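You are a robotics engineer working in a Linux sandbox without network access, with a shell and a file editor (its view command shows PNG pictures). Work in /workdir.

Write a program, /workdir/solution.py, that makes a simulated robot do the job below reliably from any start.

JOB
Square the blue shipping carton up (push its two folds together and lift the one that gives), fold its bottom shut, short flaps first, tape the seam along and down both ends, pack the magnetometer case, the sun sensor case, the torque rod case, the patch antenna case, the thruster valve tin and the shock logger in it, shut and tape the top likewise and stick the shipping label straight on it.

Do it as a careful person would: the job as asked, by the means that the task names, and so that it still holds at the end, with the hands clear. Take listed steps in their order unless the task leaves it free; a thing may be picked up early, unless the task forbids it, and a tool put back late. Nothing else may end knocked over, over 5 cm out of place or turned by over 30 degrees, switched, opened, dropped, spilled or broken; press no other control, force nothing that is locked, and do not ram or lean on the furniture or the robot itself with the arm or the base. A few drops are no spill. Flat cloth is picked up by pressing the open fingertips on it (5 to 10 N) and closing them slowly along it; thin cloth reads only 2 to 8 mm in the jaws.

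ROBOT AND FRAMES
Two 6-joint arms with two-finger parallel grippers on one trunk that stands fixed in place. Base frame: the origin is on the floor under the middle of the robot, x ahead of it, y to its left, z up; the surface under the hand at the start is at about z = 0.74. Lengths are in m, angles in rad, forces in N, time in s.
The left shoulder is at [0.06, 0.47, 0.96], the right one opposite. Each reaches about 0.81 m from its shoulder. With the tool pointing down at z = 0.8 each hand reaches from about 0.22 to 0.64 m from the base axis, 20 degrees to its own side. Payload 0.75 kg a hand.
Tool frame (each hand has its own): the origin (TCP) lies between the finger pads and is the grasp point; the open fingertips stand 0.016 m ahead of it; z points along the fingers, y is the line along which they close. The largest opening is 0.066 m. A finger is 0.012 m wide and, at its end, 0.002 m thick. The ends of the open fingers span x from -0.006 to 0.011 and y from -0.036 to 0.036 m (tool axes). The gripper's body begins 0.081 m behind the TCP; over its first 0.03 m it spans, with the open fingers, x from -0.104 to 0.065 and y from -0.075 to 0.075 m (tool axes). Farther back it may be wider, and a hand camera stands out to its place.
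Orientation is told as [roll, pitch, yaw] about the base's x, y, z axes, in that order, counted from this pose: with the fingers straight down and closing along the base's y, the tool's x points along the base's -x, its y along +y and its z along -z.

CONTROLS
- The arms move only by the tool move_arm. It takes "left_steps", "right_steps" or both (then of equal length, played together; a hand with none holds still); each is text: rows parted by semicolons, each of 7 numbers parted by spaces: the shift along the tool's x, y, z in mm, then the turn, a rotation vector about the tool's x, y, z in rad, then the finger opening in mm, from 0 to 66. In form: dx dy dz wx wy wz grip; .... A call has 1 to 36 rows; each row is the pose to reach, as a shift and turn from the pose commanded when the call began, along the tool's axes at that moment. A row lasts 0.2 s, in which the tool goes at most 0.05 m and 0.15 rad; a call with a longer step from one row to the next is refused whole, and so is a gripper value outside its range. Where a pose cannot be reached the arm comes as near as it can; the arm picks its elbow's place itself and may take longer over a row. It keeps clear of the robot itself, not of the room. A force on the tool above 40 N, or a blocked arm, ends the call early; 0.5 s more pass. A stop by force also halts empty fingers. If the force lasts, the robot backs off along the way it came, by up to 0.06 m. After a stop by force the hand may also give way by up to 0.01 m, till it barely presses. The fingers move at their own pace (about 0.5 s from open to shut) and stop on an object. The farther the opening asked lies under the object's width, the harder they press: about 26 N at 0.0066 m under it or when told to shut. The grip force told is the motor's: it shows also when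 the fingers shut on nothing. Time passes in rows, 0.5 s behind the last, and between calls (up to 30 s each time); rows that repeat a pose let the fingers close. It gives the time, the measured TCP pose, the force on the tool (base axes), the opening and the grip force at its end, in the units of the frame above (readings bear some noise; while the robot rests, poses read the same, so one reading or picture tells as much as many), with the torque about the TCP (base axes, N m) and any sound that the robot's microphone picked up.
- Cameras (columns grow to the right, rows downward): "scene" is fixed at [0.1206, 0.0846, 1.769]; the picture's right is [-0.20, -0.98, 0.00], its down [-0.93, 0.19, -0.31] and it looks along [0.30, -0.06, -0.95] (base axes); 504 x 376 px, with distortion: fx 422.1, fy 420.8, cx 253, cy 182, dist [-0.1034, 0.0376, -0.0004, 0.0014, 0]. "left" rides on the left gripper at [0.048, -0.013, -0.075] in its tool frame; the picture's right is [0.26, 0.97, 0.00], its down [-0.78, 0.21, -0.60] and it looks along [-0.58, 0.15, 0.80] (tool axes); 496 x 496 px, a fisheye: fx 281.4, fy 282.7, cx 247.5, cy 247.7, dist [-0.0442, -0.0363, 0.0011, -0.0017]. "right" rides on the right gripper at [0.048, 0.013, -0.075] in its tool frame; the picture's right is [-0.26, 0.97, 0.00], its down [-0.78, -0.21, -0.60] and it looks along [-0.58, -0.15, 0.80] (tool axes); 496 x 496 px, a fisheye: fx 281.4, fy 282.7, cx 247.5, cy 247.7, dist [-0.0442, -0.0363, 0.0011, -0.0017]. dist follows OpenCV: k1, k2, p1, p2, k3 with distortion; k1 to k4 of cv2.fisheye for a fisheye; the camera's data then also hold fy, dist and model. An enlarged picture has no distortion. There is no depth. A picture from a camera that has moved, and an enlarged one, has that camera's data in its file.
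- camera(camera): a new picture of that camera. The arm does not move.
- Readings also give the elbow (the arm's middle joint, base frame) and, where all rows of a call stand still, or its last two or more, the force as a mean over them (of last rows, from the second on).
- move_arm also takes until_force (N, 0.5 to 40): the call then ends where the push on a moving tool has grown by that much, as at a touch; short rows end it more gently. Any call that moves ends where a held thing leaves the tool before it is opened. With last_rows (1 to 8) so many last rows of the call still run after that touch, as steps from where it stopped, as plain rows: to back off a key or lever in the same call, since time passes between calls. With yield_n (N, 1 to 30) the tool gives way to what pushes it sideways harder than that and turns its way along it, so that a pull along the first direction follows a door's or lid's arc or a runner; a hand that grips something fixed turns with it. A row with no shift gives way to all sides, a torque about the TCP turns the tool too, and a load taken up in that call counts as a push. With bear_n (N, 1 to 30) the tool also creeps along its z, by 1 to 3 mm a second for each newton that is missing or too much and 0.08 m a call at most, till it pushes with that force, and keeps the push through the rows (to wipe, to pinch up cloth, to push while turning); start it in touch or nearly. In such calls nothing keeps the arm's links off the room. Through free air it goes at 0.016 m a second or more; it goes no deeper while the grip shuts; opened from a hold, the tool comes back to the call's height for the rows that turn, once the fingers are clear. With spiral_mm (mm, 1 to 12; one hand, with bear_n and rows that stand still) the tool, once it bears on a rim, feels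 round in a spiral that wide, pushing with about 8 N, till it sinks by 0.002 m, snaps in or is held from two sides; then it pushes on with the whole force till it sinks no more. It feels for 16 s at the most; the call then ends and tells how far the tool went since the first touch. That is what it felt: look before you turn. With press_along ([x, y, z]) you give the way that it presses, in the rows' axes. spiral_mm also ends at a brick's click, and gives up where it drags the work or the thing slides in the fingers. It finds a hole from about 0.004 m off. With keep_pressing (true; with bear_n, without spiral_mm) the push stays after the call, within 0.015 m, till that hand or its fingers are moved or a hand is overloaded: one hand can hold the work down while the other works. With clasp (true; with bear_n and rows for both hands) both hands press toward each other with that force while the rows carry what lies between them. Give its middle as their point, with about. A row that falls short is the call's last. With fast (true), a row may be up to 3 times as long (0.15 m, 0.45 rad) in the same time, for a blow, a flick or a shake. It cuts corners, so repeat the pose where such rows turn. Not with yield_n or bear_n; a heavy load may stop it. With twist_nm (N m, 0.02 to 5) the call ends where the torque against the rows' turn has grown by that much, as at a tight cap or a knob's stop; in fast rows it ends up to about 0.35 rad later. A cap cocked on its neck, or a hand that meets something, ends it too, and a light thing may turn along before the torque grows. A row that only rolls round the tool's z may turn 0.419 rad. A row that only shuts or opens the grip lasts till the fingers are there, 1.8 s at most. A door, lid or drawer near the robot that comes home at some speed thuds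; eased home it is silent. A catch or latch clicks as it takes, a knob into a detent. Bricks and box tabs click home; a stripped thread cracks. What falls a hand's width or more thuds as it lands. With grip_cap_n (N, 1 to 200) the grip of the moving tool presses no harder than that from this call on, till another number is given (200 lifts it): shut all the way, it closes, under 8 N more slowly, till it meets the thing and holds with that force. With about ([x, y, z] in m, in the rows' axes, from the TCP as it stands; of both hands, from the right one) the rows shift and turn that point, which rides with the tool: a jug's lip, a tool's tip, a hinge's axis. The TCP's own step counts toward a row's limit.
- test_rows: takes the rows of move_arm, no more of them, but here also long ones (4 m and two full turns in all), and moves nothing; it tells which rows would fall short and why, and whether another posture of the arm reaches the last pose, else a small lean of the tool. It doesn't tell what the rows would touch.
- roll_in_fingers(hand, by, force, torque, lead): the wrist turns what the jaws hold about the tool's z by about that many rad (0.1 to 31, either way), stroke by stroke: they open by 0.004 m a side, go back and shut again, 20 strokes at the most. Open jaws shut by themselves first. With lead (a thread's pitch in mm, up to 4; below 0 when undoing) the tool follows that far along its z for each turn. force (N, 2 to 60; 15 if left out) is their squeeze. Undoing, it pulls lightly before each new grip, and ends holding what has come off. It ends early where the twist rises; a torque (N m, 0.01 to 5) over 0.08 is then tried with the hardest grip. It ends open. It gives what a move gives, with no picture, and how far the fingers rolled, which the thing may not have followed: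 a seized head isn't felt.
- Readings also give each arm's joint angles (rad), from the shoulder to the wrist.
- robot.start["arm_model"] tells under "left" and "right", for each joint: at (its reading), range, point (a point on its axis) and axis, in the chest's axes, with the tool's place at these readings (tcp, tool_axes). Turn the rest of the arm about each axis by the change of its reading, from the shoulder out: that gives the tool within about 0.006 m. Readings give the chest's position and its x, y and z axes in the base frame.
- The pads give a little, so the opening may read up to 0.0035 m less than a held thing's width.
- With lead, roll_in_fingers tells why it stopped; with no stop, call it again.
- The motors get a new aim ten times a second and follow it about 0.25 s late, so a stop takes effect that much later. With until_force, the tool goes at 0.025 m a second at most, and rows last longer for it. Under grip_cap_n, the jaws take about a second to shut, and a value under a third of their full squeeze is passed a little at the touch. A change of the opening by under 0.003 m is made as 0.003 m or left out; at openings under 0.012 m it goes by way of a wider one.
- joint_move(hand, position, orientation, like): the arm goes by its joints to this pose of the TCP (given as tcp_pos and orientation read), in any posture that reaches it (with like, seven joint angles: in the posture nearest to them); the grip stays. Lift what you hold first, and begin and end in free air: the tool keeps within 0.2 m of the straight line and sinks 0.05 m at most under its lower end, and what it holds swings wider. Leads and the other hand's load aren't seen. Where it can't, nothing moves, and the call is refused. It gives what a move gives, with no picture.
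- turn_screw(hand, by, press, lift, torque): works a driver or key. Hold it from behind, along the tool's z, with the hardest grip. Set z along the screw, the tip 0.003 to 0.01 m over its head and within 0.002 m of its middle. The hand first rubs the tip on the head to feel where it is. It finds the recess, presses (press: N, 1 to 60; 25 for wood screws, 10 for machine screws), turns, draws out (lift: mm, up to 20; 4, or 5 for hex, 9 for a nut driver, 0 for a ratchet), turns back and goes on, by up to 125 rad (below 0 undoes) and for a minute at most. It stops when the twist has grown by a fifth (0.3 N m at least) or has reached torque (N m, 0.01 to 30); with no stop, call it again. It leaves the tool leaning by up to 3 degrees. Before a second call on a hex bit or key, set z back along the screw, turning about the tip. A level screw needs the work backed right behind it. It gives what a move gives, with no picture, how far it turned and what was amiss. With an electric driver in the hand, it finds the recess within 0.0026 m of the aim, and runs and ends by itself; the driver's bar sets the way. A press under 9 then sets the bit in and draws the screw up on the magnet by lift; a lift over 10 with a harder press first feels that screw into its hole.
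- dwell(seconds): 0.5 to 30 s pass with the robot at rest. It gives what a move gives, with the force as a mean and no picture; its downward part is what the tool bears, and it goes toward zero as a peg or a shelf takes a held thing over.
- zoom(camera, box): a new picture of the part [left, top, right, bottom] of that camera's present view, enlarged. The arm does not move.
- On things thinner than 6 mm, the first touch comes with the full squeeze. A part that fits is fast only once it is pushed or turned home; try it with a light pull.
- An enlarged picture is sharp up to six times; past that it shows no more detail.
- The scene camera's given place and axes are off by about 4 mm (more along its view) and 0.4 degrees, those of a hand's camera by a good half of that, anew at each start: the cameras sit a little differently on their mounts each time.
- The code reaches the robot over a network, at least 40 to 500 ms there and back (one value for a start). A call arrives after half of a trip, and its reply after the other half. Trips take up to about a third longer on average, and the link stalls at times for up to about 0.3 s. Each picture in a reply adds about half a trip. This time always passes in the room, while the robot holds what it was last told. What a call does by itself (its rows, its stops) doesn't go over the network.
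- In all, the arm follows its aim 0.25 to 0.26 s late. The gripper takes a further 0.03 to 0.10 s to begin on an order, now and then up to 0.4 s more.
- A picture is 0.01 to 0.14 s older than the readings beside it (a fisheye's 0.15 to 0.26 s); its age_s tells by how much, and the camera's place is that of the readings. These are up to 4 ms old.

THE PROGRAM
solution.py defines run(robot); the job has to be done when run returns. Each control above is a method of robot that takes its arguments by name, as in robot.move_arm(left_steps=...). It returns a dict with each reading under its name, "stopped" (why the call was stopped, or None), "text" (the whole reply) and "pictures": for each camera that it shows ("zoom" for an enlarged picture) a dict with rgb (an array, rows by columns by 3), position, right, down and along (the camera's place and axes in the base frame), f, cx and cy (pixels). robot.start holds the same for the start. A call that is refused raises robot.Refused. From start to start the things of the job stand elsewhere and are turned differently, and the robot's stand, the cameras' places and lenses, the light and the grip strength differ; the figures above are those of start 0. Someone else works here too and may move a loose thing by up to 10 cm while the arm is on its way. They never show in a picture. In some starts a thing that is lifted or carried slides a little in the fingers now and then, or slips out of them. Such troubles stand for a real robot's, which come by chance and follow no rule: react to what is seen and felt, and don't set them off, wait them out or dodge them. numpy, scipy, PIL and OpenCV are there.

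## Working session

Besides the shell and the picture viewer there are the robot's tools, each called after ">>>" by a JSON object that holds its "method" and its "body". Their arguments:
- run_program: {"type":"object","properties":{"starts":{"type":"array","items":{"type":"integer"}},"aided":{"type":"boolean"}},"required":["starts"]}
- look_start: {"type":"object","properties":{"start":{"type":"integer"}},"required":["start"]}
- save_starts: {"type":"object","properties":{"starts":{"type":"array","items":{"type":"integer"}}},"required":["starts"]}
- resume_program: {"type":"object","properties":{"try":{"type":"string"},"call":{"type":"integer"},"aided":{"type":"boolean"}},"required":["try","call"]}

Start 0 reads:
time: 0.0
left_tcp_pos: [0.4205, 0.2359, 0.9868]
left_orientation: [0.009, 0.01, -0.002]
left_force: [1.3, 0.5, 0.1]
left_ft_torque: [0.04, 0.0, 0.0]
left_finger_gap: 0.0661
left_grip_force: 0.1
left_joint angles: [0.576, 0.267, 0.0, 1.463, 0.0, 1.428, 0.574]
left_elbow: [0.175, 0.396, 1.2339]
right_tcp_pos: [0.2804, -0.0722, 1.0785]
right_orientation: [-0.011, 0.004, 0.0]
right_force: [0.8, 0.5, 0.1]
right_ft_torque: [0.01, 0.03, 0.0]
right_finger_gap: 0.0661
right_grip_force: 0.1
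right_joint angles: [1.065, 0.367, 0.0, 1.004, 0.0, 1.782, 1.063]
right_elbow: [0.1393, -0.327, 1.219]
chest position: [-0.0001, 0.0002, 0.9599]
chest axes: [[1.0, -0.0004, 0.0], [0.0004, 1.0, 0.0], [0.0, 0.0, 1.0]]
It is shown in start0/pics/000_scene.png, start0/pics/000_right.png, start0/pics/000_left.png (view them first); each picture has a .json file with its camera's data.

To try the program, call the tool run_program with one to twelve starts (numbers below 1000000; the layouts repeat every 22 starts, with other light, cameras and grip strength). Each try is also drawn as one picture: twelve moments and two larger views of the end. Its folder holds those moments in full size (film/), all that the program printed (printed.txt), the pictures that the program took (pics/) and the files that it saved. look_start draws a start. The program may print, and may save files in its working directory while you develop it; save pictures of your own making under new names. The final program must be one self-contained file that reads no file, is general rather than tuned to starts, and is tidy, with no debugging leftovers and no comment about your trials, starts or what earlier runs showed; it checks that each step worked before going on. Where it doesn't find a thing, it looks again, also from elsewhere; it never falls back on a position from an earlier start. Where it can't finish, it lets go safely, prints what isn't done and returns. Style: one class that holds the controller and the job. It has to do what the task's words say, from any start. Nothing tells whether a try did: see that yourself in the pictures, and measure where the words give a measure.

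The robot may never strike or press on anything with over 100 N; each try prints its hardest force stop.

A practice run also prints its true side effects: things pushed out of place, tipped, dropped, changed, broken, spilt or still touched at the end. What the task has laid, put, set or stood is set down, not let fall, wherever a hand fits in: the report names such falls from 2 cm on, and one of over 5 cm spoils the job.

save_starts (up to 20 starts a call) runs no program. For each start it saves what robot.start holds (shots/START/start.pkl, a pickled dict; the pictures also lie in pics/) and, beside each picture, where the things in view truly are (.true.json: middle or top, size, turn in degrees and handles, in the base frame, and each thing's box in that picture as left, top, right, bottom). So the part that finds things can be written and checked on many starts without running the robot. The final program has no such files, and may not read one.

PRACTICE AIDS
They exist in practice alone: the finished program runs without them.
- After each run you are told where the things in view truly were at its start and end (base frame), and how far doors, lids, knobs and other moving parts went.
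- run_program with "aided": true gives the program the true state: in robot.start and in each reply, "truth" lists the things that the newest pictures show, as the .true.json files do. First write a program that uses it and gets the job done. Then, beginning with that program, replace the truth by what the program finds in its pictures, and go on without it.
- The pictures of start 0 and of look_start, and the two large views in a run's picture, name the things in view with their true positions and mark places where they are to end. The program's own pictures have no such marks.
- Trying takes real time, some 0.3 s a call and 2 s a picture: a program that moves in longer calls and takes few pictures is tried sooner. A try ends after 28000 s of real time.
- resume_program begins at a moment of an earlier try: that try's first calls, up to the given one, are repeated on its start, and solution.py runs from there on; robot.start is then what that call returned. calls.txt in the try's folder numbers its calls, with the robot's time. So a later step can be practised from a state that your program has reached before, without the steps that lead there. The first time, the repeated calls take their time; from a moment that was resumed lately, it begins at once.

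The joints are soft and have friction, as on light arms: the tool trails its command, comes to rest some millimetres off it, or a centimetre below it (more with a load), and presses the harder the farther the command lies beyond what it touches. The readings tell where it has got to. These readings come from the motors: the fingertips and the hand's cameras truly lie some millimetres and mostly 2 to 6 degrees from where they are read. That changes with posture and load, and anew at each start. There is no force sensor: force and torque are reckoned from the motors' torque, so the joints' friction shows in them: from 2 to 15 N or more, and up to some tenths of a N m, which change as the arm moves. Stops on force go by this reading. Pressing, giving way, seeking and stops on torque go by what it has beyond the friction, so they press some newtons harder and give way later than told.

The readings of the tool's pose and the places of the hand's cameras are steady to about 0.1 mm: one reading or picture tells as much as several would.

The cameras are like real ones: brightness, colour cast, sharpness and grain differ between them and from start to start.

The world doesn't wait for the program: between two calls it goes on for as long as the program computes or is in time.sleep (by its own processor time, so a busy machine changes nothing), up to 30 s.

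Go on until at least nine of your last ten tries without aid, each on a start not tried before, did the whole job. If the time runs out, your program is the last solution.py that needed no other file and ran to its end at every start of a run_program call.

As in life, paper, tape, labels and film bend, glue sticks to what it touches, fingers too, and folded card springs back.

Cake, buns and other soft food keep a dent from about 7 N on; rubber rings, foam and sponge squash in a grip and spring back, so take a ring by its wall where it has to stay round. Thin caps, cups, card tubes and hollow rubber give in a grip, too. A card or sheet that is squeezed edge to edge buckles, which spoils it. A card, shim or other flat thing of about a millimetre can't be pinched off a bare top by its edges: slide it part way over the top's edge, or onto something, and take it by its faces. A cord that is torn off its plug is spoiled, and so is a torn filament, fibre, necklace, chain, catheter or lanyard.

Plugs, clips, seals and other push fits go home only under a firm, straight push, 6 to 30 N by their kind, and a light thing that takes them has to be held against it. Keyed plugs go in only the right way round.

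```bash
cd /workdir; ls -laR . | head -100; nproc; free -g; python3 -V; pip list 2>/dev/null
```

```text
.:
total 16
drwxr-xr-x  4 agent agent 4096 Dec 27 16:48 .
drwxr-xr-x 22 root  root  4096 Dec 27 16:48 ..
drwxr-xr-x  2 agent agent 4096 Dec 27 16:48 pics
drwxr-xr-x  3 agent agent 4096 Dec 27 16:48 start0

./pics:
total 8
drwxr-xr-x 2 agent agent 4096 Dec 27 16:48 .
drwxr-xr-x 4 agent agent 4096 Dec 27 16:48 ..

./start0:
total 12
drwxr-xr-x 3 agent agent 4096 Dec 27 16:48 .
drwxr-xr-x 4 agent agent 4096 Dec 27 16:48 ..
drwxr-xr-x 2 agent agent 4096 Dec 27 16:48 pics

./start0/pics:
total 932
drwxr-xr-x 2 agent agent   4096 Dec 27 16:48 .
drwxr-xr-x 3 agent agent   4096 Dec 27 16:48 ..
-rw-r--r-- 1 agent agent    273 Jan  1  1970 000_left.json
-rw-r--r-- 1 agent agent 312329 Jan  1  1970 000_left.png
-rw-r--r-- 1 agent agent    279 Jan  1  1970 000_right.json
-rw-r--r-- 1 agent agent 355393 Jan  1  1970 000_right.png
-rw-r--r-- 1 agent agent    273 Jan  1  1970 000_scene.json
-rw-r--r-- 1 agent agent 258642 Jan  1  1970 000_scene.png
2
               total        used        free      shared  buff/cache   available
Mem:               3           0           3           0           0           3
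Swap:              0           0           0
Python 3.13.15
```

View /workdir/start0/pics/000_scene.png

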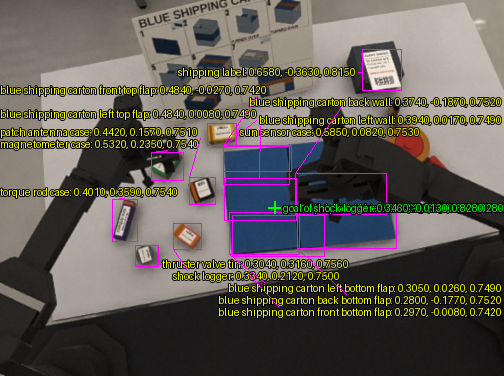

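View /workdir/start0/pics/000_right.png

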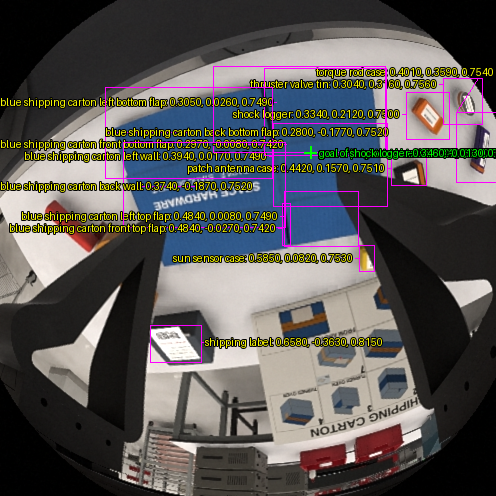

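View /workdir/start0/pics/000_left.png

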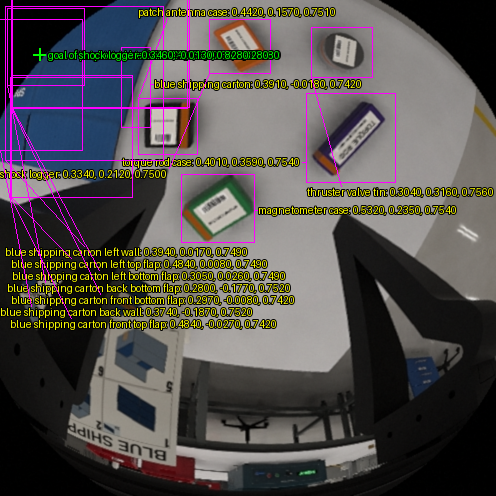

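>>> {"method": "save_starts", "body": {"starts": [0,1,2,3,4,5,6,7,8,9,10,11,12,13,14,15,16,17,18,19]}}

```text
shots/0: start.pkl, pics/000_scene.true.json, pics/000_right.true.json, pics/000_left.true.json
shots/1: start.pkl, pics/000_scene.true.json, pics/000_right.true.json, pics/000_left.true.json
shots/2: start.pkl, pics/000_scene.true.json, pics/000_right.true.json, pics/000_left.true.json
shots/3: start.pkl, pics/000_scene.true.json, pics/000_right.true.json, pics/000_left.true.json
shots/4: start.pkl, pics/000_scene.true.json, pics/000_right.true.json, pics/000_left.true.json
shots/5: start.pkl, pics/000_scene.true.json, pics/000_right.true.json, pics/000_left.true.json
shots/6: start.pkl, pics/000_scene.true.json, pics/000_right.true.json, pics/000_left.true.json
shots/7: start.pkl, pics/000_scene.true.json, pics/000_right.true.json, pics/000_left.true.json
shots/8: start.pkl, pics/000_scene.true.json, pics/000_right.true.json, pics/000_left.true.json
shots/9: start.pkl, pics/000_scene.true.json, pics/000_right.true.json, pics/000_left.true.json
shots/10: start.pkl, pics/000_scene.true.json, pics/000_right.true.json, pics/000_left.true.json
shots/11: start.pkl, pics/000_scene.true.json, pics/000_right.true.json, pics/000_left.true.json
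shots/12: start.pkl, pics/000_scene.true.json, pics/000_right.true.json, pics/000_left.true.json
shots/13: start.pkl, pics/000_scene.true.json, pics/000_right.true.json, pics/000_left.true.json
shots/14: start.pkl, pics/000_scene.true.json, pics/000_right.true.json, pics/000_left.true.json
shots/15: start.pkl, pics/000_scene.true.json, pics/000_right.true.json, pics/000_left.true.json
shots/16: start.pkl, pics/000_scene.true.json, pics/000_right.true.json, pics/000_left.true.json
shots/17: start.pkl, pics/000_scene.true.json, pics/000_right.true.json, pics/000_left.true.json
shots/18: start.pkl, pics/000_scene.true.json, pics/000_right.true.json, pics/000_left.true.json
shots/19: start.pkl, pics/000_scene.true.json, pics/000_right.true.json, pics/000_left.true.json
```

```bash
cd /workdir; cat start0/pics/*.json; python3 -c "import numpy, scipy, cv2, PIL; print(numpy.__version__, scipy.__version__, cv2.__version__, PIL.__version__)"; python3 -c "import matplotlib"; python3 -c "import mujoco"; ls -R shots | head -40
```

```text
{"position": [0.374, 0.2232, 1.0631], "right": [-0.2542, 0.967, 0.0109], "down": [0.7823, 0.199, 0.5902], "along": [0.5686, 0.1586, -0.8071], "f": 281.4, "cx": 247.5, "cy": 247.7, "fy": 282.7, "dist": [-0.0442, -0.0363, 0.0011, -0.0017], "model": "fisheye", "age_s": 0.248}{"position": [0.2326, -0.0589, 1.1522], "right": [0.2549, 0.9669, -0.0113], "down": [0.7779, -0.1981, 0.5965], "along": [0.5745, -0.1607, -0.8026], "f": 281.4, "cx": 247.5, "cy": 247.7, "fy": 282.7, "dist": [-0.0442, -0.0363, 0.0011, -0.0017], "model": "fisheye", "age_s": 0.201}{"position": [0.1206, 0.0846, 1.769], "right": [-0.199, -0.98, 0.0], "down": [-0.9328, 0.1894, -0.3065], "along": [0.3004, -0.061, -0.9519], "f": 422.1, "cx": 253.0, "cy": 182.0, "fy": 420.8, "dist": [-0.1034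, 0.0376, -0.0004, 0.0014, 0], "model": "radial", "age_s": 0.096}2.3.5 1.16.1 4.12.0 12.3.0
shots:
0
1
10
11
12
13
14
15
16
17
18
19
2
3
4
5
6
7
8
9

shots/0:
pics
start.pkl

shots/0/pics:
000_left.json
000_left.png
000_left.true.json
000_right.json
000_right.png
000_right.true.json
000_scene.json
000_scene.png
000_scene.true.json

shots/1:
pics
start.pklTraceback (most recent call last):
  File "<string>", line 1, in <module>
    import matplotlib
ModuleNotFoundError: No module named 'matplotlib'
```

```bash
cd /workdir; python3 -c "
import pickle, json, numpy as np
s=pickle.load(open('shots/0/start.pkl','rb'))
for k,v in s.items():
    if k=='pictures':
        for c,p in v.items(): print(c,{a:(b if a!='rgb' else b.shape) for a,b in p.items()})
    else: print(k,':',v)
"; cat shots/0/pics/000_scene.true.json; python3 -c "import mujoco; print(mujoco.__version__)"; ls $(python3 -c "import numpy,os;print(os.path.dirname(os.path.dirname(numpy.__file__)))")
```

```text
stopped : None
text : time: 0.0
left_tcp_pos: [0.4205, 0.2359, 0.9868]
left_orientation: [0.009, 0.01, -0.002]
left_force: [1.3, 0.5, 0.1]
left_ft_torque: [0.04, 0.0, 0.0]
left_finger_gap: 0.0661
left_grip_force: 0.1
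left_joint angles: [0.576, 0.267, 0.0, 1.463, 0.0, 1.428, 0.574]
left_elbow: [0.175, 0.396, 1.2339]
right_tcp_pos: [0.2804, -0.0722, 1.0785]
right_orientation: [-0.011, 0.004, 0.0]
right_force: [0.8, 0.5, 0.1]
right_ft_torque: [0.01, 0.03, 0.0]
right_finger_gap: 0.0661
right_grip_force: 0.1
right_joint angles: [1.065, 0.367, 0.0, 1.004, 0.0, 1.782, 1.063]
right_elbow: [0.1393, -0.327, 1.219]
chest position: [-0.0001, 0.0002, 0.9599]
chest axes: [[1.0, -0.0004, 0.0], [0.0004, 1.0, 0.0], [0.0, 0.0, 1.0]]
time : 0.0
left_tcp_pos : [0.4205, 0.2359, 0.9868]
left_orientation : [0.009, 0.01, -0.002]
left_force : [1.3, 0.5, 0.1]
left_ft_torque : [0.04, 0.0, 0.0]
left_finger_gap : 0.0661
left_grip_force : 0.1
left_joint angles : [0.576, 0.267, 0.0, 1.463, 0.0, 1.428, 0.574]
left_elbow : [0.175, 0.396, 1.2339]
right_tcp_pos : [0.2804, -0.0722, 1.0785]
right_orientation : [-0.011, 0.004, 0.0]
right_force : [0.8, 0.5, 0.1]
right_ft_torque : [0.01, 0.03, 0.0]
right_finger_gap : 0.0661
right_grip_force : 0.1
right_joint angles : [1.065, 0.367, 0.0, 1.004, 0.0, 1.782, 1.063]
right_elbow : [0.1393, -0.327, 1.219]
chest position : [-0.0001, 0.0002, 0.9599]
chest axes : [[1.0, -0.0004, 0.0], [0.0004, 1.0, 0.0], [0.0, 0.0, 1.0]]
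scene {'position': array([0.1206, 0.0846, 1.769 ]), 'right': array([-0.199, -0.98 ,  0.   ]), 'down': array([-0.9328,  0.1894, -0.3065]), 'along': array([ 0.3004, -0.061 , -0.9519]), 'f': 422.1, 'cx': 253.0, 'cy': 182.0, 'fy': 420.8, 'dist': array([-0.1034,  0.0376, -0.0004,  0.0014,  0.    ]), 'model': 'radial', 'age_s': 0.096, 'rgb': (376, 504, 3)}
right {'position': array([ 0.2326, -0.0589,  1.1522]), 'right': array([ 0.2549,  0.9669, -0.0113]), 'down': array([ 0.7779, -0.1981,  0.5965]), 'along': array([ 0.5745, -0.1607, -0.8026]), 'f': 281.4, 'cx': 247.5, 'cy': 247.7, 'fy': 282.7, 'dist': array([-0.0442, -0.0363,  0.0011, -0.0017]), 'model': 'fisheye', 'age_s': 0.201, 'rgb': (496, 496, 3)}
left {'position': array([0.374 , 0.2232, 1.0631]), 'right': array([-0.2542,  0.967 ,  0.0109]), 'down': array([0.7823, 0.199 , 0.5902]), 'along': array([ 0.5686,  0.1586, -0.8071]), 'f': 281.4, 'cx': 247.5, 'cy': 247.7, 'fy': 282.7, 'dist': array([-0.0442, -0.0363,  0.0011, -0.0017]), 'model': 'fisheye', 'age_s': 0.248, 'rgb': (496, 496, 3)}
arm_model : {'left': {'at': [0.57613, 0.26616, 0.0, 1.46259, -0.00052, 1.42768, 0.57352], 'range': [[-3.05433, 3.05433], [-1.81514, 1.22173], [0.0, 0.0], [0.03491, 3.10669], [-3.05433, 3.05433], [-1.8326, 2.19911], [-3.05433, 3.05433]], 'point': [[0.06, 0.47, -0.048], [0.06, 0.47, 0.0], [0.06, 0.47, 0.0], [0.1744, 0.3957, 0.2738], [0.34, 0.2881, 0.2423], [0.4228, 0.2343, 0.2266], [0.4215, 0.2352, 0.1219]], 'axis': [[0.0, 0.0, -1.0], [0.5449, 0.8385, 0.0], [0.0, 0.0, 0.0], [0.5449, 0.8385, 0.0], [-0.8281, 0.5381, 0.1572], [0.5449, 0.8385, 0.0005], [0.0121, -0.0085, 0.9999]], 'slides': [False, False, False, False, False, False, False], 'tcp': [0.4204, 0.236, 0.0269], 'tool_axes': [[-0.9999, 0.0019, 0.0113], [0.002, 1.0, 0.0085], [-0.0113, 0.0085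, -0.9999]]}, 'right': {'at': [1.06535, 0.36722, 0.0, 1.00409, -0.00087, 1.78198, 1.06343], 'range': [[-3.05433, 3.05433], [-1.81514, 1.22173], [0.0, 0.0], [0.03491, 3.10669], [-3.05433, 3.05433], [-1.8326, 2.19911], [-3.05433, 3.05433]], 'point': [[0.06, -0.47, -0.0481], [0.06, -0.47, 0.0], [0.06, -0.47, 0.0], [0.1391, -0.3271, 0.2586], [0.234, -0.1556, 0.2983], [0.2815, -0.0699, 0.3181], [0.281, -0.071, 0.2133]], 'axis': [[0.0, 0.0, 1.0], [-0.8749, 0.4843, 0.0], [0.0, 0.0, 0.0], [-0.8749, 0.4843, 0.0], [0.4747, 0.8576, 0.1982], [-0.8748, 0.4844, -0.0009], [-0.0049, -0.0106, -0.9999]], 'slides': [False, False, False, False, False, False, False], 'tcp': [0.2806, -0.072, 0.1183], 'tool_axes': [[-1.0, -0.0008, 0.0041], [-0.0008, 0.9999, -0.0106], [-0.0041, -0.0106, -0.9999]]}}
{"time_s": 0.0, "things": [{"name": "blue shipping carton", "centre": [0.391, -0.018, 0.742], "size": [0.24, 0.101, 0.004], "yaw": -96.0, "tilt": 0, "foot_top_z": [0.74, 0.743]}, {"name": "magnetometer case", "centre": [0.532, 0.235, 0.754], "size": [0.075, 0.05, 0.028], "yaw": -41.0, "tilt": 0, "foot_top_z": [0.74, 0.768], "box": [151, 152, 183, 180]}, {"name": "blue shipping carton inside", "top": [0.346, -0.013, 0.828], "size": [0.228, 0.158], "yaw": -96.0}, {"name": "sun sensor case", "centre": [0.585, 0.082, 0.753], "size": [0.07, 0.045, 0.026], "yaw": 87.0, "tilt": 0, "foot_top_z": [0.74, 0.766], "box": [207, 123, 236, 145]}, {"name": "torque rod case", "centre": [0.401, 0.359, 0.754], "size": [0.1, 0.028, 0.028], "yaw": -23.0, "tilt": 0, "foot_top_z": [0.74, 0.768], "box": [112, 199, 137, 241]}, {"name": "patch antenna case", "centre": [0.442, 0.157, 0.751], "size": [0.055, 0.052, 0.022], "yaw": 100.0, "tilt": 0, "foot_top_z": [0.74, 0.762], "box": [189, 177, 215, 204]}, {"name": "thruster valve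 tin", "centre": [0.304, 0.316, 0.756], "size": [0.048, 0.048, 0.032], "yaw": 8.0, "tilt": 0, "foot_top_z": [0.74, 0.772], "box": [135, 245, 158, 266]}, {"name": "shock logger", "centre": [0.334, 0.212, 0.75], "size": [0.06, 0.036, 0.02], "yaw": 44.0, "tilt": 0, "foot_top_z": [0.74, 0.76], "box": [173, 223, 201, 249]}, {"name": "shipping label", "centre": [0.658, -0.363, 0.815], "size": [0.076, 0.114, 0.0], "yaw": -92.0, "tilt": 0, "foot_top_z": [0.814, 0.816], "box": [362, 49, 401, 90]}, {"name": "blue shipping carton left wall", "centre": [0.394, 0.017, 0.749], "moves": "turns", "axis": [-1.0, 0.1, 0.0], "pivot": [0.386, -0.067, 0.75], "now": 2.0, "shut_open": [90.0, 0.0], "box": [224, 178, 296, 220]}, {"name": "blue shipping carton left top flap", "centre": [0.484, 0.008, 0.749], "handles": [[0.518, 0.005, 0.749]], "moves": "turns", "axis": [0.1, 0.99, -0.03], "pivot": [0.441, 0.013, 0.749], "now": 0.0, "shut_open": [90.0, 0.0], "box": [223, 146, 289, 184]}, {"name": "blue shipping carton left bottom flap", "centre": [0.305, 0.026, 0.749], "handles": [[0.267, 0.002, 0.75]], "moves": "turns", "axis": [-0.1, -0.99, 0.03], "pivot": [0.347, 0.022, 0.749], "now": 0.0, "shut_open": [90.0, 0.0], "box": [229, 212, 299, 254]}, {"name": "blue shipping carton back bottom flap", "centre": [0.28, -0.177, 0.752], "handles": [[0.242, -0.213, 0.752]], "moves": "turns", "axis": [-0.1, -1.0, 0.0], "pivot": [0.323, -0.182, 0.752], "now": 0.0, "shut_open": [90.0, 0.0], "box": [297, 205, 396, 248]}, {"name": "blue shipping carton front bottom flap", "centre": [0.297, -0.008, 0.742], "handles": [[0.266, 0.034, 0.742]], "moves": "turns", "axis": [0.1, 1.0, 0.0], "pivot": [0.34, -0.013, 0.742], "now": 0.0, "shut_open": [90.0, 0.0], "box": [232, 215, 324, 256]}, {"name": "blue shipping carton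 back wall", "centre": [0.374, -0.187, 0.752], "moves": "turns", "axis": [-1.0, 0.1, 0.0], "pivot": [0.362, -0.306, 0.75], "now": 178.0, "shut_open": [90.0, 0.0], "box": [295, 173, 386, 214]}, {"name": "blue shipping carton front top flap", "centre": [0.484, -0.027, 0.742], "handles": [[0.518, -0.03, 0.742]], "moves": "turns", "axis": [-0.1, -1.0, 0.0], "pivot": [0.441, -0.023, 0.742], "now": 0.0, "shut_open": [90.0, 0.0], "box": [223, 145, 291, 171]}]}3.10.0
OpenGL
PIL
__pycache__
absl
absl_py-2.2.2.dist-info
etils
etils-1.12.0.dist-info
fsspec
fsspec-2024.12.0.dist-info
glfw
glfw-2.10.0.dist-info
importlib_resources
importlib_resources-6.4.4.dist-info
mujoco
mujoco-3.10.0.dist-info
mujoco.libs
numpy
numpy-2.3.5.dist-info
numpy.libs
pillow-12.3.0.dist-info
pillow.libs
pyopengl-3.1.10.dist-info
scipy
scipy-1.16.1.dist-info
scipy.libs
typing_extensions-4.15.0.dist-info
typing_extensions.py
zipp
zipp-3.21.0.dist-info
```

```bash
cd /workdir; python3 -c "
from PIL import Image
ims=[Image.open(f'shots/{i}/pics/000_scene.png') for i in range(20)]
for k in range(0,20,12):
    W=Image.new('RGB',(504*4,376*3))
    for j,im in enumerate(ims[k:k+12]): W.paste(im,((j%4)*504,(j//4)*376))
    W.save(f'/tmp/m{k}.png')
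"
```

```text
(no output)
```

View /tmp/m0.png

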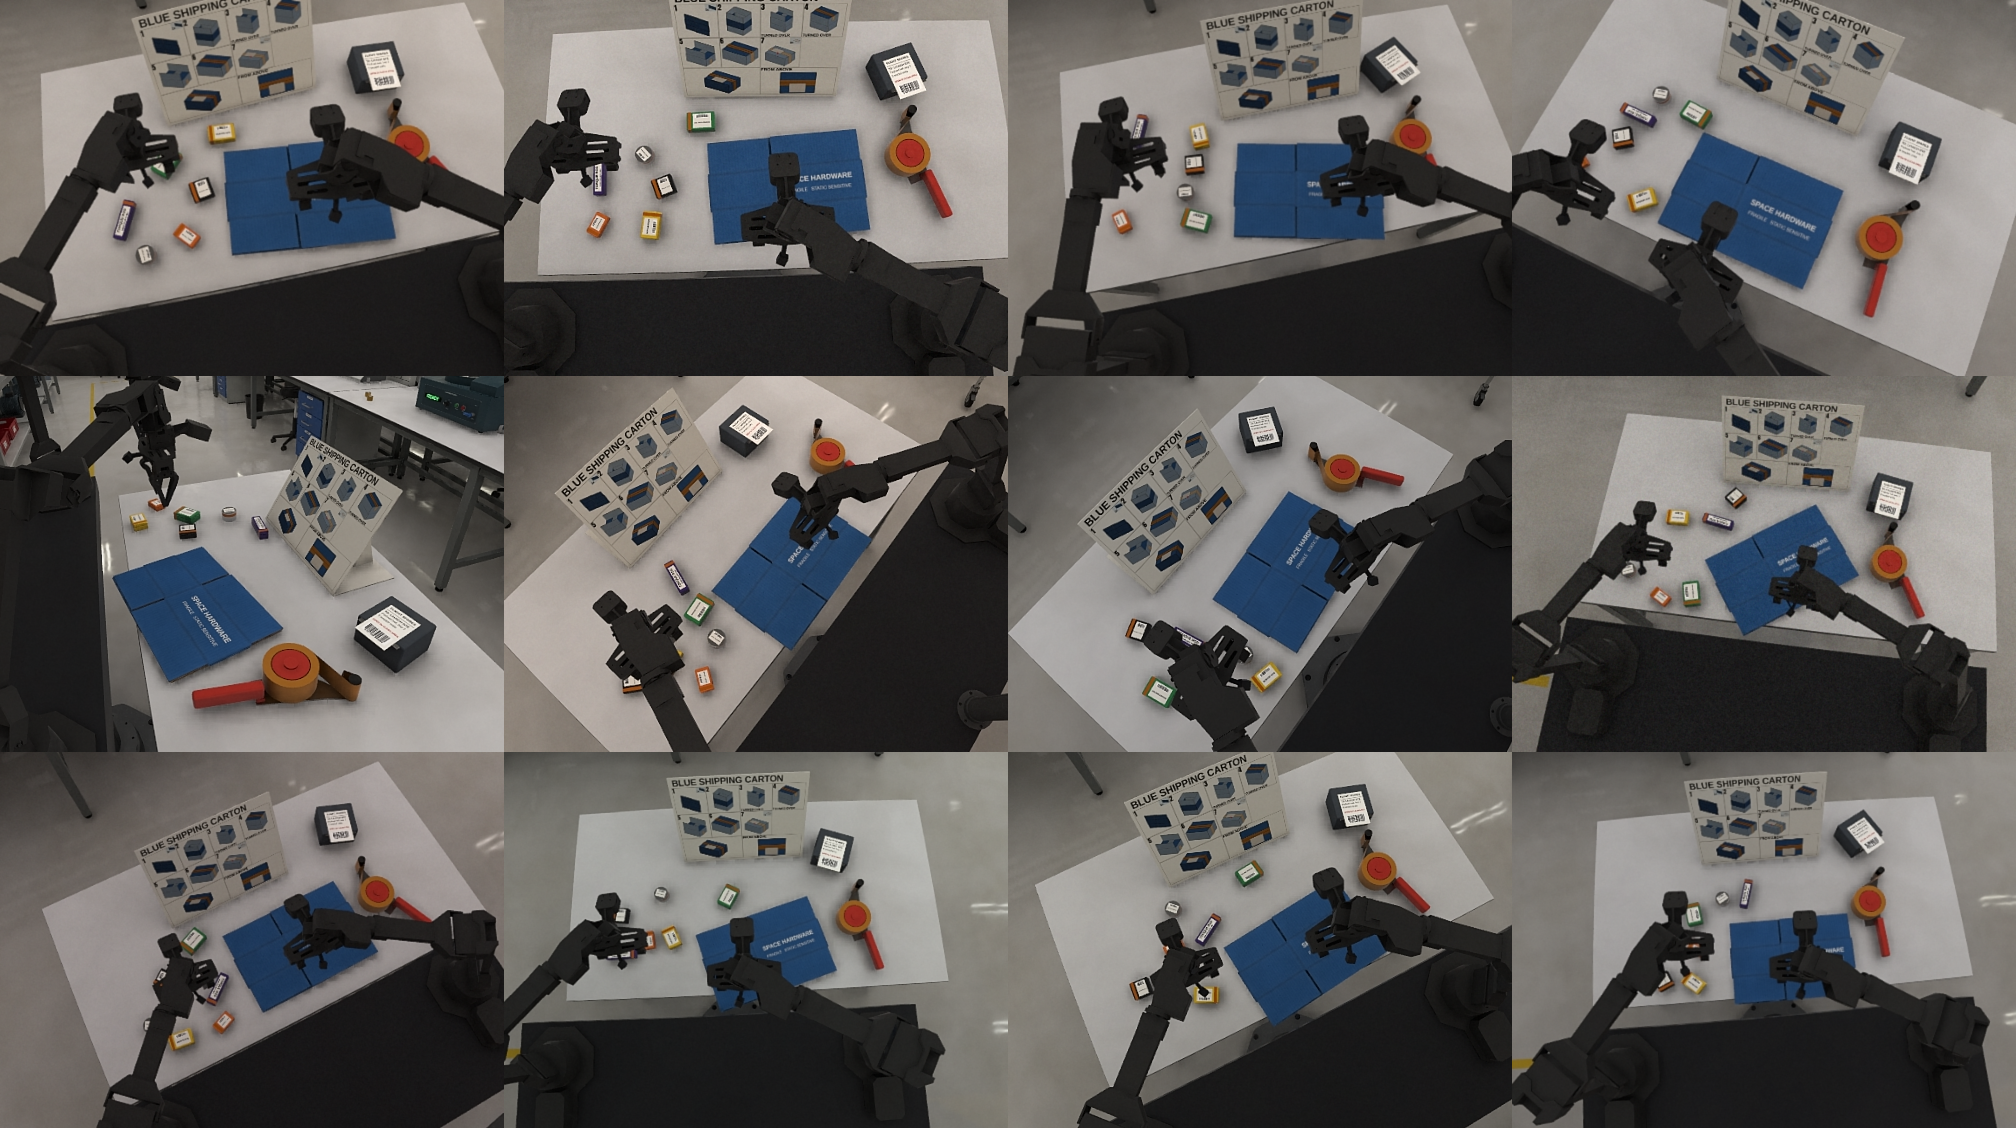

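```bash
cd /workdir; cat > solution.py <<'EOF'
import numpy as np
from PIL import Image
def run(robot):
    def z(cam, box, name):
        r = robot.zoom(camera=cam, box=box)
        p = r['pictures']['zoom']
        print(name, {k:(v if k!='rgb' else v.shape) for k,v in p.items()})
        print(r['text'])
        Image.fromarray(p['rgb']).save(name+'.png')
    z('scene',[195,10,365,130],'sign')
    z('scene',[200,15,285,80],'sign1')
    z('scene',[270,15,355,80],'sign2')
    z('scene',[200,60,285,125],'sign3')
    z('scene',[270,60,355,125],'sign4')
    z('scene',[330,140,440,250],'gun')
    z('scene',[340,90,420,155],'label')
    z('scene',[180,125,360,260],'carton')
    print([a for a in dir(robot) if not a.startswith('__')])
EOF
```

```text
(no output)
```

>>> {"method": "run_program", "body": {"starts": [7], "aided": true}}

```text
start 7: the program ran to its end; ended at 4 s after 8 calls; force stops 0; side effects: none; picture: runs/002_start7/film.png
truly, at the start (base frame, m): blue shipping carton middle [0.379, 0.074, 0.742], turned -55.0 degrees; magnetometer case middle [0.307, 0.268, 0.754], turned -166.0 degrees; blue shipping carton inside top [0.342, 0.049, 0.828], turned -55.0 degrees; sun sensor case middle [0.552, 0.356, 0.753], turned 92.0 degrees; torque rod case middle [0.553, 0.223, 0.754], turned 79.0 degrees; patch antenna case middle [0.644, 0.179, 0.751], turned -129.0 degrees; thruster valve tin middle [0.355, 0.476, 0.756], turned 112.0 degrees; shock logger middle [0.286, 0.362, 0.75], turned 60.0 degrees; shipping label middle [0.67, -0.311, 0.815], turned -101.0 degrees; blue shipping carton front bottom flap middle [0.301, 0.02, 0.742], turned to 0.0 degrees (shut 90.0, open 0.0); blue shipping carton left bottom flap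 middle [0.285, 0.052, 0.749], turned to 0.0 degrees (shut 90.0, open 0.0); blue shipping carton back bottom flap middle [0.398, -0.119, 0.752], turned to 0.0 degrees (shut 90.0, open 0.0); blue shipping carton left wall middle [0.359, 0.103, 0.749], turned to 2.0 degrees (shut 90.0, open 0.0); blue shipping carton back wall middle [0.475, -0.066, 0.752], turned to 178.0 degrees (shut 90.0, open 0.0); blue shipping carton left top flap middle [0.432, 0.154, 0.749], turned to 0.0 degrees (shut 90.0, open 0.0); blue shipping carton front top flap middle [0.456, 0.127, 0.742], turned to 0.0 degrees (shut 90.0, open 0.0)
truly, at the end (base frame, m): blue shipping carton middle [0.379, 0.074, 0.742], turned -55.0 degrees; magnetometer case middle [0.307, 0.268, 0.754], turned -166.0 degrees; blue shipping carton inside top [0.342, 0.049, 0.828], turned -55.0 degrees; sun sensor case middle [0.552, 0.356, 0.753], turned 92.0 degrees; torque rod case middle [0.553, 0.223, 0.754], turned 79.0 degrees; patch antenna case middle [0.644, 0.179, 0.751], turned -129.0 degrees; thruster valve tin middle [0.355, 0.476, 0.756], turned 112.0 degrees; shock logger middle [0.286, 0.362, 0.75], turned 60.0 degrees; shipping label middle [0.67, -0.311, 0.815], turned -101.0 degrees; blue shipping carton front bottom flap middle [0.301, 0.02, 0.742], turned to 0.0 degrees (shut 90.0, open 0.0); blue shipping carton left bottom flap middle [0.285, 0.052, 0.749], turned to 0.0 degrees (shut 90.0, open 0.0); blue shipping carton back bottom flap middle [0.398, -0.119, 0.752], turned to 0.0 degrees (shut 90.0, open 0.0); blue shipping carton left wall middle [0.359, 0.103, 0.749], turned to 2.0 degrees (shut 90.0, open 0.0); blue shipping carton back wall middle [0.475, -0.066, 0.752], turned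 to 178.0 degrees (shut 90.0, open 0.0); blue shipping carton left top flap middle [0.432, 0.154, 0.749], turned to 0.0 degrees (shut 90.0, open 0.0); blue shipping carton front top flap middle [0.456, 0.127, 0.742], turned to 0.0 degrees (shut 90.0, open 0.0)
truly, parts that move: blue shipping carton front bottom flap turns from 90 (shut) to 0 (open) degrees: 0 at the start, 0 to 0 on the way, 0 at the end; blue shipping carton left bottom flap turns from 90 (shut) to 0 (open) degrees: 0 at the start, 0 to 0 on the way, 0 at the end; blue shipping carton back bottom flap turns from 90 (shut) to 0 (open) degrees: 0 at the start, 0 to 0 on the way, 0 at the end; blue shipping carton left wall turns from 90 (shut) to 0 (open) degrees: 2 at the start, 2 to 2 on the way, 2 at the end; blue shipping carton back wall turns from 90 (shut) to 0 (open) degrees: 178 at the start, 178 to 178 on the way, 178 at the end; blue shipping carton left top flap turns from 90 (shut) to 0 (open) degrees: 0 at the start, 0 to 0 on the way, 0 at the end; blue shipping carton front top flap turns from 90 (shut) to 0 (open) degrees: 0 at the start, 0 to 0 on the way, 0 at the end
, 'down': array([-0.9458, -0.1201, -0.3017]), 'along': array([ 0.2993,  0.038 , -0.9534]), 'f': 1364.7, 'cx': 171.8, 'cy': 520.3, 'age_s': 0.032, 'rgb': (376, 504, 3)}
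2.92 times; it has an f, cx and cy of its own
sign1 {'position': array([ 7.5000e-03, -5.0000e-04,  2.1463e+00]), 'right': array([ 0.126, -0.992,  0.   ]), 'down': array([-0.9458, -0.1201, -0.3017]), 'along': array([ 0.2993,  0.038 , -0.9534]), 'f': 2626.4, 'cx': 312.4, 'cy': 953.2, 'age_s': 0.046, 'rgb': (376, 504, 3)}
5.61 times; it has an f, cx and cy of its own
sign2 {'position': array([ 7.5000e-03, -5.0000e-04,  2.1463e+00]), 'right': array([ 0.126, -0.992,  0.   ]), 'down': array([-0.9458, -0.1201, -0.3017]), 'along': array([ 0.2993,  0.038 , -0.9534]), 'f': 2609.4, 'cx': -84.3, 'cy': 949.4, 'age_s': 0.038, 'rgb': (376, 504, 3)}
5.57 times; it has an f, cx and cy of its own
sign3 {'position': array([ 7.5000e-03, -5.0000e-04,  2.1463e+00]), 'right': array([ 0.126, -0.992,  0.   ]), 'down': array([-0.9458, -0.1201, -0.3017]), 'along': array([ 0.2993,  0.038 , -0.9534]), 'f': 2664.5, 'cx': 312.8, 'cy': 702.5, 'age_s': 0.052, 'rgb': (376, 504, 3)}
5.69 times; it has an f, cx and cy of its own
sign4 {'position': array([ 7.5000e-03, -5.0000e-04,  2.1463e+00]), 'right': array([ 0.126, -0.992,  0.   ]), 'down': array([-0.9458, -0.1201, -0.3017]), 'along': array([ 0.2993,  0.038 , -0.9534]), 'f': 2650.5, 'cx': -88.1, 'cy': 700.3, 'age_s': 0.044, 'rgb': (376, 504, 3)}
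5.66 times; it has an f, cx and cy of its own
gun {'position': array([ 7.5000e-03, -5.0000e-04,  2.1463e+00]), 'right': array([ 0.126, -0.992,  0.   ]), 'down': array([-0.9458, -0.1201, -0.3017]), 'along': array([ 0.2993,  0.038 , -0.9534]), 'f': 1569.7, 'cx': -196.1, 'cy': 143.4, 'age_s': 0.031, 'rgb': (376, 504, 3)}
3.35 times; it has an f, cx and cy of its own
label {'position': array([ 7.5000e-03, -5.0000e-04,  2.1463e+00]), 'right': array([ 0.126, -0.992,  0.   ]), 'down': array([-0.9458, -0.1201, -0.3017]), 'along': array([ 0.2993,  0.038 , -0.9534]), 'f': 2647.0, 'cx': -474.3, 'cy': 529.9, 'age_s': 0.056, 'rgb': (376, 504, 3)}
5.65 times; it has an f, cx and cy of its own
carton {'position': array([ 7.5000e-03, -5.0000e-04,  2.1463e+00]), 'right': array([ 0.126, -0.992,  0.   ]), 'down': array([-0.9458, -0.1201, -0.3017]), 'along': array([ 0.2993,  0.038 , -0.9534]), 'f': 1292.1, 'cx': 204.5, 'cy': 158.6, 'age_s': 0.024, 'rgb': (376, 504, 3)}
2.76 times; it has an f, cx and cy of its own
['Refused', '_answer', '_n', 'start']
```

View /tmp/m12.png

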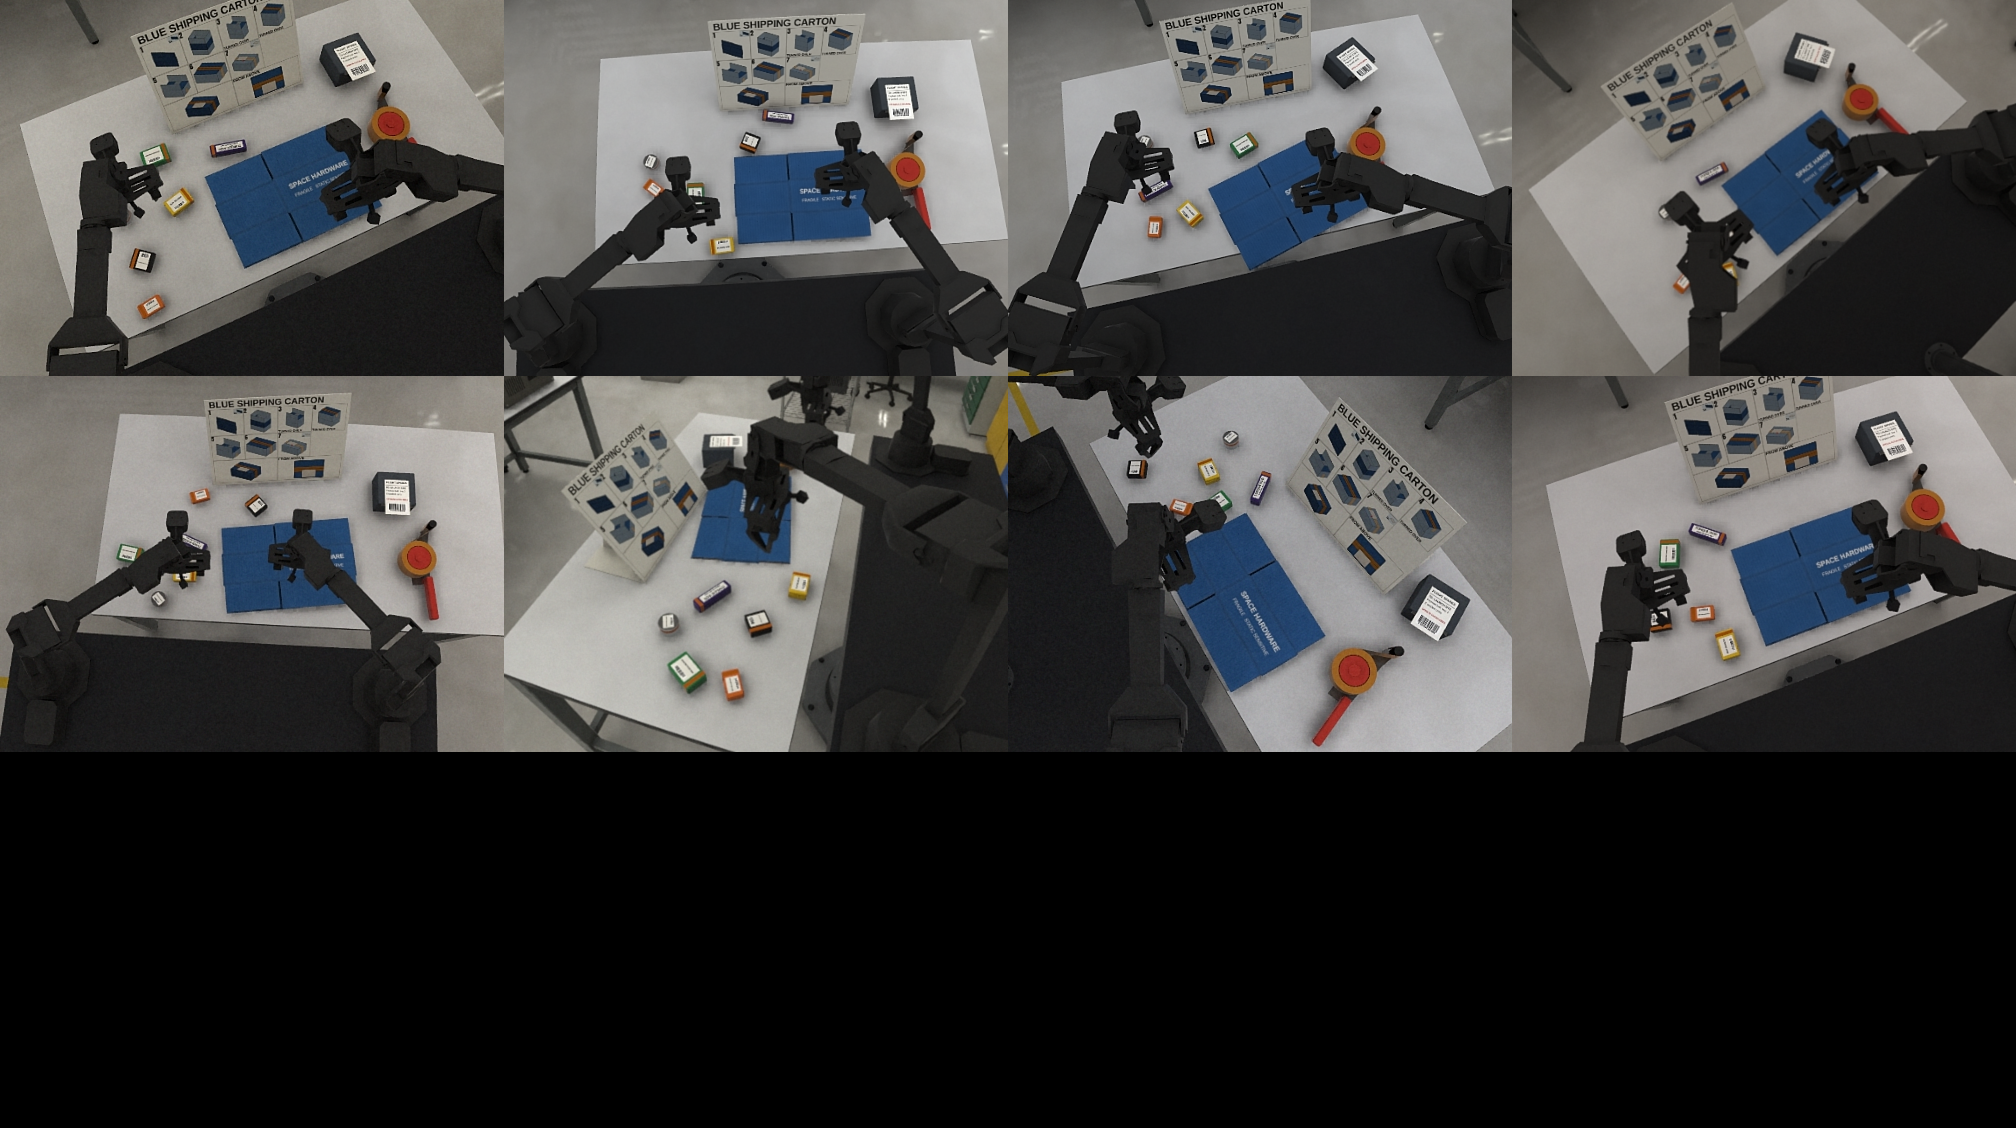

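```bash
cd /workdir; ls -R runs | head -60; cat runs/002_start7/calls.txt; python3 -c "
from PIL import Image
import glob
d='runs/002_start7/'
import os
def f(n): return Image.open(glob.glob(d+'**/'+n+'.png',recursive=True)[0])
W=Image.new('RGB',(504*4,376*2))
for j,n in enumerate(['sign1','sign2','sign','gun','sign3','sign4','label','carton']): W.paste(f(n),((j%4)*504,(j//4)*376))
W.save('/tmp/a.png')
"
```

```text
runs:
002_start7

runs/002_start7:
calls.txt
carton.png
film
film.png
gun.png
label.png
pics
printed.txt
sign.png
sign1.png
sign2.png
sign3.png
sign4.png
solution.py

runs/002_start7/film:
00_0s.png
01_0s.png
02_0s.png
03_0s.png
04_0s.png
05_0s.png
06_4s.png
07_4s.png
08_4s.png
09_4s.png
10_4s.png
11_4s.png

runs/002_start7/pics:
000_left.json
000_left.png
000_right.json
000_right.png
000_scene.json
000_scene.png
001_zoom.json
001_zoom.png
002_zoom.json
002_zoom.png
003_zoom.json
003_zoom.png
004_zoom.json
004_zoom.png
005_zoom.json
005_zoom.png
006_zoom.json
006_zoom.png
007_zoom.json
007_zoom.png
008_zoom.json
008_zoom.png
1 0.1 s zoom
2 0.6 s zoom
3 1.1 s zoom
4 1.5 s zoom
5 2.0 s zoom
6 2.6 s zoom
7 3.0 s zoom
8 3.5 s zoom
```

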